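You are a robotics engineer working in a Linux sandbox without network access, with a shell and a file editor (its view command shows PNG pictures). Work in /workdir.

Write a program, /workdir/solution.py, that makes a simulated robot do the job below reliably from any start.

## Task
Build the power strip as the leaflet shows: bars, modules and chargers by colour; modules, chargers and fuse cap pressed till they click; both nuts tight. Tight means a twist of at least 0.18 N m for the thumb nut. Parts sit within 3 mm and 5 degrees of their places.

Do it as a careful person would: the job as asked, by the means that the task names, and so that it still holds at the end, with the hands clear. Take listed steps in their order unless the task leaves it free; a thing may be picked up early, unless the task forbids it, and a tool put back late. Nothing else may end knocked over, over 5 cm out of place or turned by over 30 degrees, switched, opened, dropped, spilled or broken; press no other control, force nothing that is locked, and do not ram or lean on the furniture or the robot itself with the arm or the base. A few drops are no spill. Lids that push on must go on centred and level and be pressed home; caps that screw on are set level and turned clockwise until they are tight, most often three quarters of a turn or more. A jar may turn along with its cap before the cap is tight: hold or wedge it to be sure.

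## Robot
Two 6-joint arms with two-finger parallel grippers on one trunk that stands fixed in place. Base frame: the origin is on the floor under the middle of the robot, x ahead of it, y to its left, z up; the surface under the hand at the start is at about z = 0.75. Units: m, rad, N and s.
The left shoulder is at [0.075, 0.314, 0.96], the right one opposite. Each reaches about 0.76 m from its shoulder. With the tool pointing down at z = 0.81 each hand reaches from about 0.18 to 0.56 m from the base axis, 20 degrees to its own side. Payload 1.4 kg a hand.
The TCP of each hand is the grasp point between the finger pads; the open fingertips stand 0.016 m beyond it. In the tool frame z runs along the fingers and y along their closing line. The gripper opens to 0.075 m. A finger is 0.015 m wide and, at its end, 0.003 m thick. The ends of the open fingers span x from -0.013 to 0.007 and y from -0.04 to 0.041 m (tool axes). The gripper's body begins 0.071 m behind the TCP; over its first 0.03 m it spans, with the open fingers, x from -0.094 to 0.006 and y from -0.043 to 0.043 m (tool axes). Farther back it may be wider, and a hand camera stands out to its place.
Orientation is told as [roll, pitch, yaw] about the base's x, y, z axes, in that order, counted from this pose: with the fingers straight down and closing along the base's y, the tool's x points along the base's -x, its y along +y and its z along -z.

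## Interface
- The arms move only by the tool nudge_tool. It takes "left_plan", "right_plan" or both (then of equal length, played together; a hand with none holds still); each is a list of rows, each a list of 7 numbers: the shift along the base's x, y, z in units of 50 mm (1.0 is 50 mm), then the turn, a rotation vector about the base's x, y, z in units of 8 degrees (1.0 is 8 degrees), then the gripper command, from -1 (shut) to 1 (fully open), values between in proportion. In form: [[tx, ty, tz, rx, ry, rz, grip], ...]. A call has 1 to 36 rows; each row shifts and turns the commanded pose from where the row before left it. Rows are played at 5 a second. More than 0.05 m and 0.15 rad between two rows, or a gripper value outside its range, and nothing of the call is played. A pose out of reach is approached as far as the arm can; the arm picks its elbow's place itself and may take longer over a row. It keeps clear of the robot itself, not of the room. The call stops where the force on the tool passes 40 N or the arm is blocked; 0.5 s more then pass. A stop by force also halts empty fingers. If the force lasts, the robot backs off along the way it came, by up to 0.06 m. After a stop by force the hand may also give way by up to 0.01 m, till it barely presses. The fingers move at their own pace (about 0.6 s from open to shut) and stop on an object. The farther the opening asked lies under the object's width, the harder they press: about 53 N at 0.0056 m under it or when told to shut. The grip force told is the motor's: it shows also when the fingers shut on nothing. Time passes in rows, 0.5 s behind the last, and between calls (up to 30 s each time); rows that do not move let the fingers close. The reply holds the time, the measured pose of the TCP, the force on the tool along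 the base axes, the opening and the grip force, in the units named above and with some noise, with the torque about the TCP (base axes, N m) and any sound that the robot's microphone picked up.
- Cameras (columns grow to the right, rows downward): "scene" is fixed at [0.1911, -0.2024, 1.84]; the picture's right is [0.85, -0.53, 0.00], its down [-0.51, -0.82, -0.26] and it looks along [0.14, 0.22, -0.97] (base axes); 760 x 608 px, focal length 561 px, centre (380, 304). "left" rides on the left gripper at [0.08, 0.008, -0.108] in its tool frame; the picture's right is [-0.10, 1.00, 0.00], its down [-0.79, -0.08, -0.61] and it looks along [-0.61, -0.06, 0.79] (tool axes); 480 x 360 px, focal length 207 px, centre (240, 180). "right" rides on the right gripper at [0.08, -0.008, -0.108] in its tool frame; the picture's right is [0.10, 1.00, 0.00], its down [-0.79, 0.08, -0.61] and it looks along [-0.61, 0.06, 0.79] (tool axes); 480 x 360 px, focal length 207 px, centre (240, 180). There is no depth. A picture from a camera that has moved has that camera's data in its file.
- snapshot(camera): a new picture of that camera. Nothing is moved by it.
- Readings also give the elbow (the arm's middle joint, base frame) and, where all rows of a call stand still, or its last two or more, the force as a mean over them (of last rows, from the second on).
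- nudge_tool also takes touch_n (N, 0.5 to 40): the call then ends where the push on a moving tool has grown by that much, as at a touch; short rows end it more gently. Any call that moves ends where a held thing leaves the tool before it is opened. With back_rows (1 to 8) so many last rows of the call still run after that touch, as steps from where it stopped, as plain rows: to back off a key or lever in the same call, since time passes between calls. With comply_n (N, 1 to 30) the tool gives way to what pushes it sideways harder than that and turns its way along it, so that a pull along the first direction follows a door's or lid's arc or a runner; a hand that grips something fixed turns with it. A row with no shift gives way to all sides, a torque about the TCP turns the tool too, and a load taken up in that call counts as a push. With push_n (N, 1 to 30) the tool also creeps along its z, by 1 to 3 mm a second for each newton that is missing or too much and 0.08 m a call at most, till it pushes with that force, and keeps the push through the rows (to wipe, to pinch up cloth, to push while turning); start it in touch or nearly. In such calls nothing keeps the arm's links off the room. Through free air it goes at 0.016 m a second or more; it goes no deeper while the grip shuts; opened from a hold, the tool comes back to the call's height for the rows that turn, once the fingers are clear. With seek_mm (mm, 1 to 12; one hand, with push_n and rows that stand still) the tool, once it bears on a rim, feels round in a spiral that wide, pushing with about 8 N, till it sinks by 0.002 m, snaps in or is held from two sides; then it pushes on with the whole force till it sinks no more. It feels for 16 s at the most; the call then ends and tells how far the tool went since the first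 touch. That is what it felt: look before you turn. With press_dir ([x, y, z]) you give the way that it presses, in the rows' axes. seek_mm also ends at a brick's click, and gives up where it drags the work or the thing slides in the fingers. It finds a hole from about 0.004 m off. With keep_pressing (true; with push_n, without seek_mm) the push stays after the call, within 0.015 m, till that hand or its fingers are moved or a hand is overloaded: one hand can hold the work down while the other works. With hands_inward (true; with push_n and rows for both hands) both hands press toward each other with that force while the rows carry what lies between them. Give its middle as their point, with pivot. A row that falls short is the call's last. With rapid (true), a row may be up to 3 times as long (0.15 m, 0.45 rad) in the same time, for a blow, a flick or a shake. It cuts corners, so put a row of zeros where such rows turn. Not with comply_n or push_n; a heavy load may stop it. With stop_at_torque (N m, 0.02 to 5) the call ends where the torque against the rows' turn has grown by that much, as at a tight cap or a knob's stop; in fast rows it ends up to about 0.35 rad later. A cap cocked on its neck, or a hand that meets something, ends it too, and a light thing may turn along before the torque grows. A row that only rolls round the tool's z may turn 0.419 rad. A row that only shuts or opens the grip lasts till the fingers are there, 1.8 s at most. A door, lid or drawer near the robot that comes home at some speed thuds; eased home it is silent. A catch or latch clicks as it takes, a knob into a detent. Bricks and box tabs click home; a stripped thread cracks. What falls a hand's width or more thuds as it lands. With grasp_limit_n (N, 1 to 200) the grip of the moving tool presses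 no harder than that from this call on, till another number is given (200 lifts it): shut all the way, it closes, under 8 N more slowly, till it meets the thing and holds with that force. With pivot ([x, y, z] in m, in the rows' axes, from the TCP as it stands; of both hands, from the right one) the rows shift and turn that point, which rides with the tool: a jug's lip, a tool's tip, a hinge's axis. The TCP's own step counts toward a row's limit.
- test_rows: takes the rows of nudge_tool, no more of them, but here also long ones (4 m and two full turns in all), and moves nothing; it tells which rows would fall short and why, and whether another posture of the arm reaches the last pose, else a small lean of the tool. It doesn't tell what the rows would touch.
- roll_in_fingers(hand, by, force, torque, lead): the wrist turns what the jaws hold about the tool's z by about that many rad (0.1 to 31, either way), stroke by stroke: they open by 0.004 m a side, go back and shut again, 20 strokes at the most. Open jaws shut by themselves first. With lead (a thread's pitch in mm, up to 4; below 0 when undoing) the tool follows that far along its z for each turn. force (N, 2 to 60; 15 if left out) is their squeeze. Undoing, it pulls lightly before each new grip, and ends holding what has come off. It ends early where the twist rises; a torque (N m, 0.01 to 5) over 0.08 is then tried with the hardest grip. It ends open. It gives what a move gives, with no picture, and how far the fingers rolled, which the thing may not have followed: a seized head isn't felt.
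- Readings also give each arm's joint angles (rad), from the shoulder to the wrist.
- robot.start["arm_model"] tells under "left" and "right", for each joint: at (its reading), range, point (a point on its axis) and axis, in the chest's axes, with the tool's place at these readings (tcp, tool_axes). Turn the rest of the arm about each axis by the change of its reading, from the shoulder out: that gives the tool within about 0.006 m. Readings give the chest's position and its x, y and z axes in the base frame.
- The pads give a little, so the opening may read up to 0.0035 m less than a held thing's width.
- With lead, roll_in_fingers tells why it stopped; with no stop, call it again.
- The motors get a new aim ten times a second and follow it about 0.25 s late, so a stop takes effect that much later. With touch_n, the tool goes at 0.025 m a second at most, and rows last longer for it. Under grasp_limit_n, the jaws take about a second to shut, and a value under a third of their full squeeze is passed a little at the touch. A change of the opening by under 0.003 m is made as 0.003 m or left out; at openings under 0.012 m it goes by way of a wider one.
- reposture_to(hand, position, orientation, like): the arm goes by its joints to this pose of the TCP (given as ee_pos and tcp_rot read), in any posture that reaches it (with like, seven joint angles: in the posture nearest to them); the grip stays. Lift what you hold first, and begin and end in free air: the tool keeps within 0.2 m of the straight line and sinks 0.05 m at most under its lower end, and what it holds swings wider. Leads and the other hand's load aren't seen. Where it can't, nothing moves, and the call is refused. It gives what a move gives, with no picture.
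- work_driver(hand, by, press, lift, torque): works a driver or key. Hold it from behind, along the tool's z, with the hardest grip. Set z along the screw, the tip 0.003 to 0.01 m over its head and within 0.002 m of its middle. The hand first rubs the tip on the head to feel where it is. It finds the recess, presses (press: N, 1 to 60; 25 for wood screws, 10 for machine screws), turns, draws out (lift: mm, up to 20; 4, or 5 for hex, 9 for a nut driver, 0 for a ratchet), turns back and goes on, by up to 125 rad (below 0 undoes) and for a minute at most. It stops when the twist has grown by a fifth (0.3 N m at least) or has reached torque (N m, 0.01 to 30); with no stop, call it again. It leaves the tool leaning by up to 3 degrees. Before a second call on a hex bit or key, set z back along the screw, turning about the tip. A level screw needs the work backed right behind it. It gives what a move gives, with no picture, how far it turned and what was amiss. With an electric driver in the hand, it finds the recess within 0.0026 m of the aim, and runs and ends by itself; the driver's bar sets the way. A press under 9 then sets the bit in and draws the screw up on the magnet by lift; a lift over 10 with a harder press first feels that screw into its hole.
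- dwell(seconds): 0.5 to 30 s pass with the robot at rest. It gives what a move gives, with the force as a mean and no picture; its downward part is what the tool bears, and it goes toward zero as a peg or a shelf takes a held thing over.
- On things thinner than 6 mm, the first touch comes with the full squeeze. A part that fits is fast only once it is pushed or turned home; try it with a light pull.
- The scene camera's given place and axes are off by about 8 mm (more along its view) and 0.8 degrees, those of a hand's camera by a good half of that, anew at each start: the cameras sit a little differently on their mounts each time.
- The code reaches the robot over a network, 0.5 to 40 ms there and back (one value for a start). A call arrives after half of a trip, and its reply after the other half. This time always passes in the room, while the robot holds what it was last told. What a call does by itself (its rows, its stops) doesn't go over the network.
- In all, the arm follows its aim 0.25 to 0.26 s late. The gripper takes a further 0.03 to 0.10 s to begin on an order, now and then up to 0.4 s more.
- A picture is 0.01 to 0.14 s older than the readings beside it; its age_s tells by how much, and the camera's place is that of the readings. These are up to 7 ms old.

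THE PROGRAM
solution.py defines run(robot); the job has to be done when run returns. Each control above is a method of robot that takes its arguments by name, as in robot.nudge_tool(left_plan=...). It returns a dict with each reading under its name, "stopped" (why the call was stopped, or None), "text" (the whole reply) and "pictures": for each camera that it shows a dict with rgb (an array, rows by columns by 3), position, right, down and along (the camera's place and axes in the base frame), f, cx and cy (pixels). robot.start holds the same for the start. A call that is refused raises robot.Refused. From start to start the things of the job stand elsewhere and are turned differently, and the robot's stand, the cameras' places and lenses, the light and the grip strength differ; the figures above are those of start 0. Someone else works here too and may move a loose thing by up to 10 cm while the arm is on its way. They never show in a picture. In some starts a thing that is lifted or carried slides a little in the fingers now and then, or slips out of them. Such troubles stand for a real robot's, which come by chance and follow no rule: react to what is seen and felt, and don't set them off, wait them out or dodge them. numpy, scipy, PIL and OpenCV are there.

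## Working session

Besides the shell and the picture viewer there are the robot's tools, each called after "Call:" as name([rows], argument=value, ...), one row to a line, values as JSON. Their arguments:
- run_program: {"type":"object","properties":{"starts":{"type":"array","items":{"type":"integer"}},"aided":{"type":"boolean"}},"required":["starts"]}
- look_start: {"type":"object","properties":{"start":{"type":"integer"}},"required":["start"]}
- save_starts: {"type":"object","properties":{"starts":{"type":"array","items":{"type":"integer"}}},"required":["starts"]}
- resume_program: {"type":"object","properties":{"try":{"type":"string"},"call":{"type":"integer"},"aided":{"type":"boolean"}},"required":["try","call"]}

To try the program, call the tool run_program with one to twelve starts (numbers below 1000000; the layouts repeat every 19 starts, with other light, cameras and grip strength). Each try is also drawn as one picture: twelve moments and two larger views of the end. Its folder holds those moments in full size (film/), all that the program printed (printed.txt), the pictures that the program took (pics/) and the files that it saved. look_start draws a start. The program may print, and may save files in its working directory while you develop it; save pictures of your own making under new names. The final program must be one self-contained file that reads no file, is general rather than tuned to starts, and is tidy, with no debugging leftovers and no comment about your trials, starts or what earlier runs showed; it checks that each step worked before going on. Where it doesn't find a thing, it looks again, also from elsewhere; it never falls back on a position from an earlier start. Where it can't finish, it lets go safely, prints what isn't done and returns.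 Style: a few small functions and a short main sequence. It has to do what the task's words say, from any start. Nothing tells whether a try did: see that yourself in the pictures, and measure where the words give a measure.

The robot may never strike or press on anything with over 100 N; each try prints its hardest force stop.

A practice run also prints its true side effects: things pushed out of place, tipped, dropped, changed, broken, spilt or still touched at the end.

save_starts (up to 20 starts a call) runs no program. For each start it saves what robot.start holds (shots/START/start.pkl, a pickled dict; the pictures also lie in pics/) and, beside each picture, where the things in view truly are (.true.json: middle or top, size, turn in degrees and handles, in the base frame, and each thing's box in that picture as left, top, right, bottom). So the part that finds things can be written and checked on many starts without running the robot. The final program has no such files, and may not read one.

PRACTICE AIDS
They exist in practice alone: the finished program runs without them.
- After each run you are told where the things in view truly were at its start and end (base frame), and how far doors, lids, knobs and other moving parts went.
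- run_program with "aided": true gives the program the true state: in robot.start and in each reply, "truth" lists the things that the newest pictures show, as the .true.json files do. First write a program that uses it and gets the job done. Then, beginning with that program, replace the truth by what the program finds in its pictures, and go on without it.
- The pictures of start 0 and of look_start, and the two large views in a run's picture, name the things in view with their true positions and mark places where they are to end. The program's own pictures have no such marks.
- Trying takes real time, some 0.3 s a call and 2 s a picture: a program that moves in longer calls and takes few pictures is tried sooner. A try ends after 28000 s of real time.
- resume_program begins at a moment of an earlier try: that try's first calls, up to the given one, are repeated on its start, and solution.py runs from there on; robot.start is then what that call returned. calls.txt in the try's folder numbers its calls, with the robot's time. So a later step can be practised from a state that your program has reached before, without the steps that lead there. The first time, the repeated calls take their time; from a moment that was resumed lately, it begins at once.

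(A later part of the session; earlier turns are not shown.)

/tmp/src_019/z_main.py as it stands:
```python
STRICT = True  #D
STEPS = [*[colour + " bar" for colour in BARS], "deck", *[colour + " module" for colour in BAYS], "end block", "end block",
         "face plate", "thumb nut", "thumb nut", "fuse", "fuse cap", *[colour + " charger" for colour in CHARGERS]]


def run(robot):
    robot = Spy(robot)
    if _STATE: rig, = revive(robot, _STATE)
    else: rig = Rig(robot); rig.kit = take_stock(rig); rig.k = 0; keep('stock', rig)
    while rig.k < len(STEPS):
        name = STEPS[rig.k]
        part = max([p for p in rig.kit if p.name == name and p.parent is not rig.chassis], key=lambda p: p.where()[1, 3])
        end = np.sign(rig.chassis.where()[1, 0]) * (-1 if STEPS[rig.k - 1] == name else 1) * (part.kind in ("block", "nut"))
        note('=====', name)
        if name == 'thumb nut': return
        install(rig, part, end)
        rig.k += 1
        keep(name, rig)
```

```bash
cd /workdir && cat src/k_skills.py src/z_main.py src/dbg.py
```

```text
# ---------------------------------------------------------------- picking up and setting down

def backed(hand, height):
    """A tool pose drawn up along the fingers' faces."""
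    return moved(hand, unit(Z - hand[2, 1] * hand[:3, 1]) * height)


def park(rig, arm):
    if not arm.held and size(gap(arm.where(), lookout(arm, *PARKED))[:3]) > 0.04:
        rig.follow(arm, route(rig.world, arm, lookout(arm, *PARKED)))


def travel(rig, arm, T):
    park(rig, rig.arms[arm.side > 0])
    rig.follow(arm, route(rig.world, arm, T), rest=2)


def distance(part, point):
    inside = apply(inv(part.where()), point)
    return size(inside - np.clip(inside, part.shape.low, part.shape.high))


def slips(part):
    """How far a part may have got since it was last seen."""
    if isinstance(part.parent, Arm):
        return [doubt((3, 0.3, 3), (0.5, 6, 0.5))]
    return [] if part.parent else [doubt((4, 4, 0), (0, 0, 1.5 if part.long else 6))]


def look(rig, arm, *wanted):
    """Measures the wanted things and those near a hand in a new picture. Gives those that are where they should be."""
    view, world = rig.view(arm), rig.world
    near = [p for p in world.parts if p.kind != "leaflet" and (p in wanted or distance(p, arm.where()[:3, 3]) < 0.08)]
    seen = [p for p in sorted(near, key=lambda p: p is not arm.held) if (world.see(arm, view, p, slips(p)) or 0) >= SEEN]
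    return seen + [part.parent for part in seen]


def find_again(rig, part):
    """Looks for a part around where it was last, then from ever more places."""
    last, views = part.where()[:3, 3], []
    posts = sorted(product([arm for arm in rig.arms if not arm.held], LOOKOUTS), key=lambda post: size(lookout(post[0], *post[1])[:3, 3] - last))
    for group, reach in ((posts[:4], 0.14), (posts[4:8], 0.3), (posts[8:], 2.0)):
        for arm, place in sorted(group, key=lambda post: post[0].side):
            travel(rig, arm, lookout(arm, *place))
            views.append(rig.view(arm))
        if identify(rig, views, part, size(GRID - last[:2]) < reach):
            return
    raise Trouble("it was not found")


def gape(world, part, hand, width):
    """How far the fingers can open around a part."""
    relief = Relief(world, [part])
    fitting = [extra for extra, margin in GAPES if relief.room(hand[None], fingers_at(width + extra), margin)[0] > 0]
    return min(width + max(fitting, default=GAPES[-1][0] + MM), OPEN)


def let_go(rig, arm, part):
    arm.held = None
    rig.grip(arm, gape(rig.world, part, arm.where(), arm.width + MM))
    rig.line(arm, backed(arm.where(), 0.045))


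def approach(rig, arm, part, grasp, width):
    """Brings the open fingers around a part, looking at it on the way."""
    tips = apply(part.where() @ grasp, fingers_at(width + 0.025))[:, 2].min()
    clear = apply(part.where(), part.shape.corners)[:, 2].max() - tips + 6 * MM
    arm.opening = min(width + 0.025, OPEN)
    travel(rig, arm, backed(part.where() @ grasp, clear + 0.02))
    for _ in range(2):
        if part not in look(rig, arm, part):
            raise Trouble("it is not where it was")
        arm.opening = gape(rig.world, part, part.where() @ grasp, width)
        rig.reach(arm, backed(part.where() @ grasp, clear), 1.5 * MM)
    rig.reach(arm, part.where() @ grasp, 1.2 * MM)
    if clear < 11 * MM:
        rig.line(arm, part.where() @ grasp, press=5, learn=0)


def lift(rig, arm):
    """Draws the held part up, ever harder if it sticks, and then out from under the robot's chest."""
    top = raised(arm.where(), 0.03)
    for pull in (0, 3, 6, 10, 15, 21):
        rig.line(arm, top, 0.006, press=-pull, learn=0)
        if arm.where()[2, 3] > top[2, 3] - 0.014:
            break
    else:
        raise Trouble("it is stuck")
    under = CHEST[:, 0].max() + 0.025 - apply(arm.held.where(), arm.held.shape.corners)[:, 0].min()
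    if under > 0 or pull:
        rig.line(arm, moved(arm.where(), X * max(under, 0)))


def pick(rig, arm, part, taken, held, width):
    world, giver, tips = rig.world, part.parent, not np.allclose(taken, held)
    part.failed.append(part.where() @ taken)
    approach(rig, arm, part, taken, width)
    look(rig, arm); told(part)  #D
    part.home = part.home if giver in (*rig.arms, rig.chassis) else part.where()
    for squeeze in (6,) if tips else (15, 200) if part.long else (200,):
        rig.grip(arm, 0, squeeze)
    if not max(width - 4 * MM, MM) < arm.width < width + 4 * MM:
        raise Trouble("the fingers did not close on it")
    world.attach(part, arm, doubt((0.5, 4, 0.5), (40 if tips else 3, 1, 5)))
    world.expect(part, inv(held), doubt((50, 0.5, 50), (1, 50, 1)))
    arm.held, arm.held_width = part, width
    if giver in rig.arms:
        let_go(rig, giver, part)
    else:
        lift(rig, arm)
    if tips:
        rig.grip(arm, 0)
    look(rig, arm, part)
    part.failed.pop()
    told(part); note("in hand", gap(part.local, inv(held)), arm.width)  #D


def free_stops(rig, part):
    """Poses at which a small part can be left on the table: where it lies, or where other parts lay."""
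    if part.long or part.kind == "fuse":
        return []
    rest = usual_rests(part)[-1]
    spots = rig.spots + [part.where()[:2, 3]] * (part.parent is None)
    stops = np.array([pose([*spot, 0]) @ turned(Z, yaw) @ rest for spot in spots for yaw in range(0, 360, 15)])
    return list(stops[Relief(rig.world, [part]).room(stops, part.shape.points[::3], 4) > -MM])


def set_down(rig, arm, T):
    part = arm.held
    travel(rig, arm, raised(T, 0.02) @ inv(part.local))
    look(rig, arm)
    rig.reach(arm, raised(T, 5 * MM) @ inv(part.local), 1.5 * MM)
    rig.line(arm, T @ inv(part.local), 0.004, press=1.5, learn=0)
    rig.world.put(part, None, T, lying_doubt(part, 3, 4))
    let_go(rig, arm, part)


def offer(rig, part):
    """Lifts a bar that lies flat by its edges and holds it up tilted, so that the other hand can take it by its faces."""
    T = part.where()
    side = 1 if T[1, 3] > 0 else -1
    lying_ahead = turned(Z, 90 * np.sign(T[1, 0]) - heading(T[:3, 0])) @ pose(axes=T[:3, :3])
    meeting = pose([0.35, -0.06 * side, 0.87]) @ turned(Z, -50 * side) @ turned(Y, -45) @ lying_ahead
    arm, grasp, _ = cheapest_way(rig.world, part, Grasps(part, [45 * side * np.sign(T[1, 0])]), [meeting], [])
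    pick(rig, arm, part, *grasp)
    travel(rig, arm, meeting @ inv(part.local))
    return Grasps(part, [-10 * side * np.sign(T[1, 0])])


def free_hands(rig):
    """Sets down whatever is still held, and draws the hands back."""
    for arm in rig.arms:
        part = arm.held
        if part and arm.width > max(arm.held_width - 4 * MM, 0.8 * MM):
            stops = np.array([part.home, *free_stops(rig, part)])
            hands = stops @ inv(part.local)
            costs = reach_costs(arm, hands) + crowd_costs(Relief(rig.world, [part]), hands, np.full(len(hands), arm.width))
            set_down(rig, arm, stops[costs.argmin()])
        elif part or arm.opening == 0:
            if part:
                rig.world.attach(part, None, doubt(1, 1))
                rig.world.forget(part)
            let_go(rig, arm, part)


# ---------------------------------------------------------------- putting in place

# For each kind: its height in place, how far above that it meets a rim, and is past it (mm), and the pushes that seat it (N).
CLICK = [14, 22, 29, 35]
FITS = {"bar": (17, 20, 4, [5]), "deck": (28, 41, 31, [4]), "module": (33.1, 4, 2, CLICK), "block": (33, 36, 28, [4]),
        "plate": (53, 16, 3, [6]), "nut": (57, 12, 9, [2]), "fuse": (48, 17, 11, [3]), "cap": (61, 16, 3, CLICK),
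        "charger": (61.1, 16, 12, CLICK)}


def seats(part, end=0):
    """The poses on the chassis at which a part is in its place."""
    colour = "black" if part.kind in ("fuse", "cap") else part.name.split()[0]
    x, y = (0, BARS[colour]) if part.kind == "bar" else (BAYS.get(colour, end * STUD), 0)
    yaws = range(0, 360, {"deck": 360, "nut": 15, "fuse": 15, "cap": 15}.get(part.kind, 180))
    rolls = (0, 180) if part.kind == "bar" else (0,)
    return [shifted(x, y, FITS[part.kind][0]) @ turned(Z, yaw) @ turned(X, roll) for yaw in yaws for roll in rolls]


def offset(rig, part, seat):
    return gap(inv(rig.chassis.where()) @ part.where(), seat)


def holding_at(rig, part, seat, step):
    """The tool pose that holds a part this step away from its seat."""
    return rig.chassis.where() @ moved(seat, np.array(step)) @ inv(part.local)


def post_watcher(rig, arm):
    """Brings a free hand's camera over the end of the chassis that is on its side."""
    end = max(apply(rig.chassis.where(), np.outer(ENDS, X) * 0.22), key=lambda point: point[1] * arm.side)
    posts = np.array([hand_pose([end[0] + 0.02 - pitch * 2 * MM, end[1], 0.89], -10 * arm.side, pitch) for pitch in (5, 15, 25, 35)])
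    travel(rig, arm, posts[reach_costs(arm, posts).argmin()])
    return arm


def height_over(rig, part, seat):
    """How far a part's higher end is over its seat."""
    step = offset(rig, part, seat)
    return step[2] + abs(step[4]) * 0.135 * part.long


def press_home(rig, arm, seat, pushes):
    """Pushes the held part down ever harder, till a snap is heard. Tells whether it snapped, if it is meant to."""
    rig.heard = ""
    rig.line(arm, holding_at(rig, arm.held, seat, Z * 0), 0.005, press=1, learn=0)
    note("  off", offset(rig, arm.held, seat))  #D
    for push in pushes:
        rig.follow(arm, [arm.q], rest=2, press=push, learn=0)
        if "snap" in rig.heard:
            break
    rig.follow(arm, [arm.q], press=1, learn=0)
    rig.world.loosen(rig.chassis, doubt((1, 1, 0), (0, 0, 0.3)))
    note("PRESSED", "snap" in rig.heard, offset(rig, arm.held, seat))  #D
    return "snap" in rig.heard or pushes is not CLICK


def work_in(rig, arm, eyes, seat):
    """Lowers the held part into its seat; where it lands on a rim, it hops to a new spot, ever farther out."""
    part, misses, stalls = arm.held, 0, 0
    _, rim, depth, pushes = FITS[part.kind]
    while misses < 25:
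        for eye in eyes:
            look(rig, eye, part, rig.chassis)
        height = height_over(rig, part, seat)
        inside = height < (depth + min(0.4 * misses, 2.5)) * MM
        if inside and press_home(rig, arm, seat, pushes):
            return
        blocked = bool(inside or stalls > 1 or stalls and arm.force[2] > 1.8)
        misses, stalls = misses + blocked, 0 if blocked else stalls
        aside = 0.3 * MM * np.sqrt(max(misses - 2, 0)) * np.array([np.cos(2.4 * misses), np.sin(2.4 * misses)])
        drop = max((4 + 3 * stalls) * MM, 0.6 * (height - rim * MM))
        levels = height + np.r_[np.array([6, 6, 3, 0] * blocked) * MM, -drop / 2, -drop]
        rig.follow(arm, arm.joints_for([holding_at(rig, part, seat, [*aside, level]) for level in levels]),
                   learn=0.5 if height - drop > (rim + 2) * MM else np.array([0.4, 0.4, 0, 0, 0, 0.4]) * (not stalls))
        stalls = stalls + 1 if height_over(rig, part, seat) > height - MM else 0
        note("  off", round(height * 1e3, 1), offset(rig, part, seat), aside * 1e3, blocked, arm.force)  #D
    raise Trouble("it does not go in")


def fit(rig, arm, seat):
    part = arm.held
    travel(rig, arm, holding_at(rig, part, seat, Z * (FITS[part.kind][1] + 25) * MM))
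    eyes = [arm, post_watcher(rig, rig.arms[arm.side > 0])] if part.long else [arm]
    keep("over " + part.name, rig)  #D
    if part.kind == "nut": raise KeyError  #D
    work_in(rig, arm, eyes, seat)
    rig.world.attach(part, rig.chassis, doubt(1.5, 2))
    let_go(rig, arm, part)
    seen = part in look(rig, arm, part)
    note("PLACED", part.name, seen, offset(rig, part, seat)); told(part); told(rig.chassis)  #D
    rig.world.expect(part, seat, doubt((1, 0.5, 0.3), (0.3, 0.3, 1)))


def carry(rig, part, places):
    """Carries a part to its place, or to a spot from where it can be taken better. Tells whether it is in its place."""
    if part not in rig.world.parts:
        find_again(rig, part)
    grasps = offer(rig, part) if part.kind == "bar" and abs(part.where()[2, 2]) < 0.5 else Grasps(part)
    stops = free_stops(rig, part)
    arm, grasp, index = cheapest_way(rig.world, part, grasps, [rig.chassis.where() @ seat for seat in places], stops)
    pick(rig, arm, part, *grasp)
    if index < len(places):
        fit(rig, arm, places[index])
    else:
        set_down(rig, arm, stops[index - len(places)])
    return index < len(places)


def install(rig, part, end):
    for _ in range(3):
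        try:
            if carry(rig, part, seats(part, end)):
                return True
        except Trouble as trouble:
            print(f"{part.name}: {trouble}")
            note("TROUBLE", part.name, trouble)  #D
            if STRICT: raise  #D
            free_hands(rig)
            rig.world.forget(part)
    return False


STRICT = False  #D
STEPS = [*[colour + " bar" for colour in BARS], "deck", *[colour + " module" for colour in BAYS], "end block", "end block",
         "face plate", "thumb nut", "thumb nut", "fuse", "fuse cap", *[colour + " charger" for colour in CHARGERS]]


def run(robot):
    robot = Spy(robot)
    try:
        if _STATE:
            rig, = revive(robot, _STATE)
            for p in rig.kit + rig.world.parts: p.__dict__.setdefault("failed", [])
        else: rig = Rig(robot); rig.kit = take_stock(rig); rig.k = 0; keep('stock', rig)
        while rig.k < len(STEPS):
            name = STEPS[rig.k]
            part = max([p for p in rig.kit if p.name == name and p.parent is not rig.chassis], key=lambda p: p.where()[1, 3])
            end = np.sign(rig.chassis.where()[1, 0]) * (-1 if STEPS[rig.k - 1] == name else 1) * (part.kind in ("block", "nut"))
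            note('=====', name)
            if name == 'thumb nut': return
            if not install(rig, part, end): return
            rig.k += 1
            keep(name, rig)
    except Exception as e:
        import traceback; note(traceback.format_exc()); print('EXC', repr(e)[:200])
import pickle, copy
_LOG = []
_SHOTS = []
np.set_printoptions(precision=1, suppress=True, linewidth=200)
def note(*a):
    if not _LOG: _LOG.append(open('log.txt', 'w'))
    a = [(x / doubt(1, 1)) if isinstance(x, np.ndarray) and x.shape == (6,) else round(float(x), 4) if isinstance(x, (float, np.floating)) else x for x in a]
    print(*a, file=_LOG[0], flush=True)
_CALLS = [0]
_TRUTH = {}
class Spy:
    def __init__(s, r): s.r = r; s.start = r.start; s.Refused = r.Refused
    def __getattr__(s, n):
        def f(**k):
            _CALLS[0] += 1
            r = getattr(s.r, n)(**k)
            if 'truth' in r: _TRUTH['t'] = r['truth']
            return r
        return f
def played(arm, rows, options, reply):
    extra = [l for l in reply['text'].split('\n') if not l.startswith(('left_', 'right_', 'chest', 'clock', 'left joints', 'right joints'))]
    note('#%d' % _CALLS[0], reply['clock'], arm.name[0], len(rows), options or '', 'at', arm.where()[:3, 3] * 1e3, 'lag', gap(arm.aim, arm.reading)[:3] * 1e3, 'F', arm.force, 'w', arm.width * 1e3, *extra)
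def shot(rig, arm, picture):
    w = rig.world
    _SHOTS.append(dict(call=_CALLS[0], arm=arm.name, pic={**picture, 'rgb': cv2.imencode('.png', picture['rgb'])[1]}, truth=_TRUTH.get('t'), cov=w.cov.astype(np.float64),
        arms=[{k: copy.copy(v) if k != 'held' else (w.parts.index(v) if v else None) for k, v in a.__dict__.items()} for a in w.arms],
        parts=[dict(name=p.name, local=p.local.copy(), slot=p.slot, parent=None if p.parent is None else (w.arms + w.parts).index(p.parent)) for p in w.parts]))
    note('#%d' % _CALLS[0], 'shot', len(_SHOTS) - 1, arm.name)
    with open('shots.pkl', 'ab') as f: pickle.dump(_SHOTS[-1], f)
    _SHOTS[-1] = None


import io, base64
class _P(pickle.Pickler):
    def persistent_id(s, o):
        if isinstance(o, type) and globals().get(o.__name__) is o and o.__module__ == World.__module__: return ('g', o.__name__)
        if isinstance(o, Shape): return ('s', [k for k, v in SHAPES.items() if v is o][0])
        if isinstance(o, Spy): return ('r', 0)
def keep(name, *state):
    with open('state_%d_%s.pkl' % (_CALLS[0], name.replace(' ', '_')), 'wb') as f: _P(f).dump((_CALLS[0], state))
    note('KEEP', _CALLS[0], name)
def revive(robot, data):
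    class U(pickle.Unpickler):
        def persistent_load(s, p): return globals()[p[1]] if p[0] == 'g' else SHAPES[p[1]] if p[0] == 's' else robot
    _CALLS[0], state = U(io.BytesIO(data)).load()
    return state
_NM = {'strip chassis': 'chassis', 'module deck': 'deck', 'fuse module': 'black module', 'lamp module': 'grey module', 'usb module': 'green module', 'cartridge fuse': 'fuse'}
def _nm(n): return _NM.get(n, n.replace(' bus', '').replace(' socket', '').replace(' test', ''))
def told(part):
    c = apply(part.where(), (part.shape.low + part.shape.high) / 2)
    m = sorted([t for t in _TRUTH.get('t') or [] if _nm(t['name']) == part.name], key=lambda t: size(c - t['centre']))
    note('  TRUE', part.name, 'est', c * 1e3, round(heading(part.where()[:3, 0]), 1), 'true', {k: v for k, v in m[0].items() if k not in ('name', 'box')} if m else None)
```

```bash
cd /workdir && cat src/g_motion.py src/i_plan.py
```

```text
# ---------------------------------------------------------------- moving

class Trouble(Exception):
    """A step did not work."""


def lerp(start, end, stride, swing=6 * DEG):
    """Poses along the straight way, without its start."""
    step = gap(end, start)
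    count = int(max(1, np.ceil(size(step[:3]) / stride), np.ceil(size(step[3:]) / swing)))
    return [moved(start, step * (k + 1) / count) for k in range(count)]


class Rig:
    """The robot together with what is known of its surroundings."""

    def __init__(self, robot):
        self.robot, self.world = robot, World(robot.start)
        self.arms, self.heard, self.chassis, self.spots = self.world.arms, "", self.world.add("chassis"), []

    def play(self, arm, aims, rest=1, **options):
        """Sends the arm's aim through these poses, then rests for some rows. Gives why it stopped early, if it did."""
        grip = float(np.clip(2 * arm.opening / OPEN - 1, -1, 1))
        steps = [gap(b, a) / doubt(50, 8) for a, b in zip([arm.aim] + aims, aims)] + [np.zeros(6)] * rest
        rows = [[*map(float, step.round(5)), grip] for step in steps]
        for first in range(0, len(rows), 36):
            reply = self.robot.nudge_tool(**{arm.name + "_plan": rows[first:first + 36]}, **options)
            self.world.read(reply)
            self.heard += reply["text"]
            short = reply["stopped"] or "out of reach" in reply["text"]
            if short:
                break
        arm.aim, arm.trim = (arm.reading, np.zeros(6)) if short else (([arm.aim] + aims)[-1], arm.trim)
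        played(arm, rows, options, reply)  #D
        return reply["stopped"]

    def follow(self, arm, joints, rest=1, press=0.0, learn=0.5):
        """Moves through these joint angles, aiming ahead by what friction takes and by a downward push in newtons."""
        aims, way, strain = [arm.aim], 0, arm.strain(np.r_[-press * Z, 0, 0, 0])
        for before, q in zip([arm.q, *joints], joints):
            way = np.clip(way + (q - before) / (0.5 * FRICTION), -1, 1)
            aims += lerp(aims[-1], moved(forward(arm.side, q + way * FRICTION + strain), arm.trim), 0.012 if press else 0.049, 0.149)
        if self.play(arm, aims[1:], rest):
            raise Trouble("the arm was stopped")
        arm.trim = np.clip(arm.trim + learn * gap(forward(arm.side, joints[-1]), arm.reading), -doubt(15, 3), doubt(15, 3))

    def line(self, arm, T, stride=0.012, **options):
        self.follow(arm, arm.joints_for(lerp(arm.where(), T, stride)), **options)

    def reach(self, arm, T, tolerance=0.8 * MM):
        """Moves straight to a pose, and corrects what is left."""
        for allowed in tolerance * np.array([1, 1, 1, 1.3, 1.7, 2.5]):
            if size(gap(T, arm.where()) * [1, 1, 0.5, 0.05, 0.05, 0.05]) < allowed:
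                return
            self.line(arm, T)
            note("  miss", gap(arm.where(), T))  #D
        raise Trouble("the hand cannot get there")

    def swing(self, arm, T, rest=1):
        """Moves by the joints."""
        goal = arm.joints_for(T)
        count = int(np.abs((goal - arm.q) * [2, 2, 2, 1.3, 1.3, 1]).max() / 0.12) + 1
        self.follow(arm, np.linspace(arm.q, goal, count + 1)[1:], rest)

    def grip(self, arm, opening, squeeze=200):
        arm.opening = opening
        self.play(arm, [], 2, grasp_limit_n=squeeze)

    def view(self, arm):
        picture = self.robot.snapshot(camera=arm.name)["pictures"][arm.name]
        shot(self, arm, picture)  #D
        return View(picture, arm, self.world.postures())


# ---------------------------------------------------------------- planning

def box_points(low, high, spacing):
    points = np.stack(np.meshgrid(*[np.linspace(a, b, int((b - a) / spacing) + 2) for a, b in zip(low, high)]), -1)
    return points[((points == low) | (points == high)).any(-1)] * MM


def finger_points():
    rows = [[z] + [np.interp(z, FINGER_LEVELS[:, 0], column) for column in FINGER_LEVELS.T[1:]] for z in np.arange(16, -66, -4.5)]
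    return np.array([(x, side * y, z) for z, far, close, *faces in rows for y in faces for side in ENDS
                     for x in np.linspace(far, close, int((close - far) / 6) + 2)]) * MM


CHEST = prism(oblong(330, 930), 820, 885, "black")[0] * MM
FINGER_POINTS = finger_points()
BULK_POINTS = np.vstack([box_points((-94, -52, -101), (6, 52, -69), 13), box_points((-80, -36, -210), (-8, 36, -101), 25),
                         apply(shifted(80, 0, -108) @ turned(Y, -37.6), box_points((-22, -31, -30), (7, 31, 2), 13))])


def fingers_at(opening):
    return FINGER_POINTS + np.sign(FINGER_POINTS) * Y * opening / 2


class Relief:
    """The heights of all known things over the table, in cells of a millimetre."""

    def __init__(self, world, without=()):
        heights = np.full((900, 1500), TABLE, np.float32)
        solids = [CHEST] + [apply(part.where(), solid) for part in world.parts if part not in without for solid in part.shape.solids]
        for solid in sorted(solids, key=lambda solid: solid[:, 2].max()):
            cv2.fillConvexPoly(heights, cv2.convexHull(self.cells(solid)[:, ::-1].copy()), solid[:, 2].max())
        self.heights = {0: heights}

    def cells(self, points):
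        return np.clip((points[..., :2] - GRID[0, 0]) / MM + 0.5, 0, [899, 1499]).astype(np.int32)

    def room(self, poses, points, margin):
        """How high the points stay, at each pose, over whatever lies within the margin (mm) of them."""
        if margin not in self.heights:
            self.heights[margin] = cv2.dilate(self.heights[0], cv2.getStructuringElement(cv2.MORPH_ELLIPSE, (2 * margin + 1,) * 2))
        places = points @ poses[:, :3, :3].transpose(0, 2, 1) + poses[:, None, :3, 3]
        cells = self.cells(places)
        return (places[..., 2] - self.heights[margin][cells[..., 0], cells[..., 1]]).min(1)


# How each kind is gripped: the closing line as a turn of the part's y, the width, the middle of the pads and a cost.
HOLDS = {
    "bar": [(np.eye(4), 3, (0, 0, z), cost) for z, cost in ((3, 0), (7, 1.5), (10, 4))]
    + [(turned(X, -90), 18, (0, y, 0), y - 7) for y in (7.5, 8.5, 9.5)],
    "deck": [(np.eye(4), 56, (0, 0, z), cost) for z, cost in ((2, 0), (5, 1))] + [(turned(Z, 90), 5, (0, 0, z), z - 8) for z in (14, 15, 16, 17)],
    "plate": [(np.eye(4), 58, (0, 0, z), cost) for z, cost in ((2, 0), (5, 1))] + [(turned(Z, 90), 8.7, (0, 0, 4), 3)],
    "module": [(turned(Z, yaw), 40, (0, 0, z), cost) for yaw in (0, 90) for z, cost in ((22, 0), (25, 1))],
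    "block": [(turned(Z, yaw), width, (0, 0, z), cost) for yaw, width in ((0, 56), (90, 34)) for z, cost in ((13, 0), (16, 0.5))],
    "nut": [(turned(Z, 22.5 * k), (28.6, 26.4)[k % 2], (0, 0, z), cost + (3, 0)[k % 2]) for k in range(8) for z, cost in ((12, 0), (15, 0.5))],
    "fuse": [(turned(Z, yaw), 6.3, (0, 0, 29), 0) for yaw in range(0, 180, 20)],
    "cap": [(turned(Z, yaw), 21, (0, 0, z), cost) for yaw in range(0, 180, 15) for z, cost in ((16, 0), (21, 1))],
    "charger": [(turned(Z, yaw), width, (x, 0, z), abs(z - 28) / 8 + abs(x) / 4) for yaw, width in ((0, 33), (90, 22))
                for z in (10, 19, 28, 37) for x in ((0,) if yaw else (-8, -4, 0, 4, 8))]
    + [(turned(X, 90), 44, (x, 0, 22), 4) for x in (-13, 13)]}
PAD = shifted(0, 0, 8)
# How much wider than a part the fingers may open, each with the room (mm) that they then need.
GAPES = ((14 * MM, 4), (9 * MM, 2), (5 * MM, 1))


class Grasps:
    """All ways to hold a part: the tool's pose in its frame, the width between the fingers, and a cost.

    A bar taken with the hand leaning sideways tips to lie flat between the pads, so it is then held otherwise than taken."""

    def __init__(self, part, alongs=None):
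        alongs = alongs or {"bar": range(-80, 81, 40), "plate": (-50, 0, 50)}.get(part.kind, (0,))
        rolls = {"bar": range(-39, 40, 3), "deck": range(-9, 10, 3)}.get(part.kind, (0,))
        pitches = range(-42, 43, 7) if part.long else range(-175, 181, 5) if part.kind == "charger" else range(-42, 61, 3)
        shorts = (0, 5) if part.kind in ("nut", "cap") else (0,)
        hands, rows = np.array([turned(Y, -pitch) @ DOWN @ inv(PAD) for pitch in pitches]), []
        for (line, width, middle, cost), along, flip, roll, short in product(HOLDS[part.kind], alongs, (0, 180), rolls, shorts):
            pads = shifted(along) @ shifted(*middle) @ line @ turned(Z, flip) @ shifted(-short)
            cost += abs(along) * (1 + cost) / 25 + 1.5 * short + abs(roll) * (2 if width == 18 else 0.9 - 0.06 * middle[2] if width == 3 else 0.5)
            rows += zip(pads @ turned(X, roll) @ hands, pads @ turned(X, roll * (width != 3)) @ hands, repeat(width * MM), repeat(cost))
        self.taken, self.held, self.widths, self.costs = map(np.array, zip(*rows))


def raised(poses, height):
    poses = np.array(poses)
    poses[..., 2, 3] += height
    return poses


def reach_costs(arm, hands, lift=0.045):
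    """The cost of working at each of these tool poses; infinite beyond the arm's reach."""
    q, above = arm.joints_for(hands), arm.joints_for(raised(hands, lift))
    room = np.minimum(joint_room(q), joint_room(above))
    lean = np.arccos(np.clip(-hands[..., 2, 2], -1, 1))
    cost = (lean / (30 * DEG)) ** 2 + 2 * np.maximum(1 - room / (20 * DEG), 0) ** 2 + 0.1 * q[..., 5] ** 2
    return np.where((room > 2 * DEG) & (lean < 62 * DEG) & (q[..., 0] * arm.side > -1.15) & (q[..., 1] > 0), cost, np.inf)


def crowd_costs(relief, hands, widths):
    """The cost of the open hand's nearness to other things; infinite where it would touch them."""
    costs = np.where(relief.room(hands, BULK_POINTS, 7) > 4 * MM, 0, np.inf)
    for width in np.unique(widths):
        chosen = np.flatnonzero((widths == width) & (costs == 0))
        costs[chosen] = np.select([relief.room(hands[chosen], fingers_at(width + gape), margin) > 0.7 * MM for gape, margin in GAPES],
                                  [0, 0.5, 2], np.inf)
    return costs


def cheapest_way(world, part, grasps, goals, stops):
    """The cheapest chain of carries from where a part lies to a goal, by way of the stops.

    Gives its first carry: the arm, the grasp, and the number of the goal or stop at which it ends."""
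    places, relief = np.array([part.where(), *goals, *stops]), Relief(world, [part])
    hands = places[:, None] @ grasps.held
    hands[0] = places[0] @ grasps.taken
    lifts = np.array([0.015] + [0.045] * len(goals) + [0.03] * len(stops))[:, None]
    costs = np.stack([reach_costs(arm, hands, lifts) + (np.inf if arm.held else 0) for arm in world.arms], 1) + grasps.costs / 2
    costs[0] += 5 * sum(size(hands[0, :, :3, :3] - failed[:3, :3]).max(1) < 0.25 for failed in part.failed)
    checked = set()
    while True:
        reached, carries = np.r_[0, np.full(len(places) - 1, np.inf)], {0: []}
        for _ in range(3):
            taken = reached[:, None, None] + costs
            total = (taken.min(0) + costs).reshape(len(places), -1) + 3
            for end in np.flatnonzero(total.min(1) < reached):
                arm, grasp = divmod(total[end].argmin(), len(grasps.held))
                start = taken[:, arm, grasp].argmin()
                reached[end], carries[end] = total[end].min(), carries[start] + [(arm, grasp, end)]
        goal = 1 + reached[1:1 + len(goals)].argmin()
        if goal not in carries:
            raise Trouble("no hand can bring it to its place")
        fresh = {0, *[end for _, _, end in carries[goal]]} - checked
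        if not fresh:
            arm, grasp, end = carries[goal][0]
            note("way", part.name, reached[goal], [(int(a), int(g), int(e)) for a, g, e in carries[goal]], len(goals), len(checked))  #D
            return world.arms[arm], (grasps.taken[grasp], grasps.held[grasp], grasps.widths[grasp]), end - 1
        for index in fresh:
            open_ = np.flatnonzero(np.isfinite(costs[index]).any(0))
            costs[index][:, open_] += crowd_costs(relief, hands[index, open_], grasps.widths[open_])
        checked |= fresh


def route(world, arm, T):
    """Readings along the lowest way to a tool pose that passes clear over everything."""
    relief, goal = Relief(world, [arm.held]), arm.joints_for(T)
    load = [apply(arm.held.local, arm.held.shape.points[::5])] if arm.held else []
    points = np.vstack([fingers_at(max(arm.width, arm.opening))[::3], BULK_POINTS, *load])
    count = int(np.abs((goal - arm.q) * [2, 2, 2, 1.3, 1.3, 1]).max() / (0.08 if arm.held else 0.12)) + 1
    level = np.array([arm.where(q) for q in np.linspace(arm.q, goal, count + 1)])
    needed = np.maximum(0.018 - relief.room(level, points, 18), 0)
    lifts = np.minimum(np.maximum.accumulate(needed), np.maximum.accumulate(needed[::-1])[::-1])
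    joints = arm.joints_for(raised(level, lifts))
    joints[:, 3:] = np.clip(joints, JOINT_LOW + 0.02, JOINT_HIGH - 0.02)[:, 3:]
    note("route", arm.name, count, lifts.max(), relief.room(np.array([arm.where(q) for q in joints]), points, 4).min())  #D
    return [*joints[int(lifts[0] < MM):count + int(lifts[-1] > MM)], goal]
```

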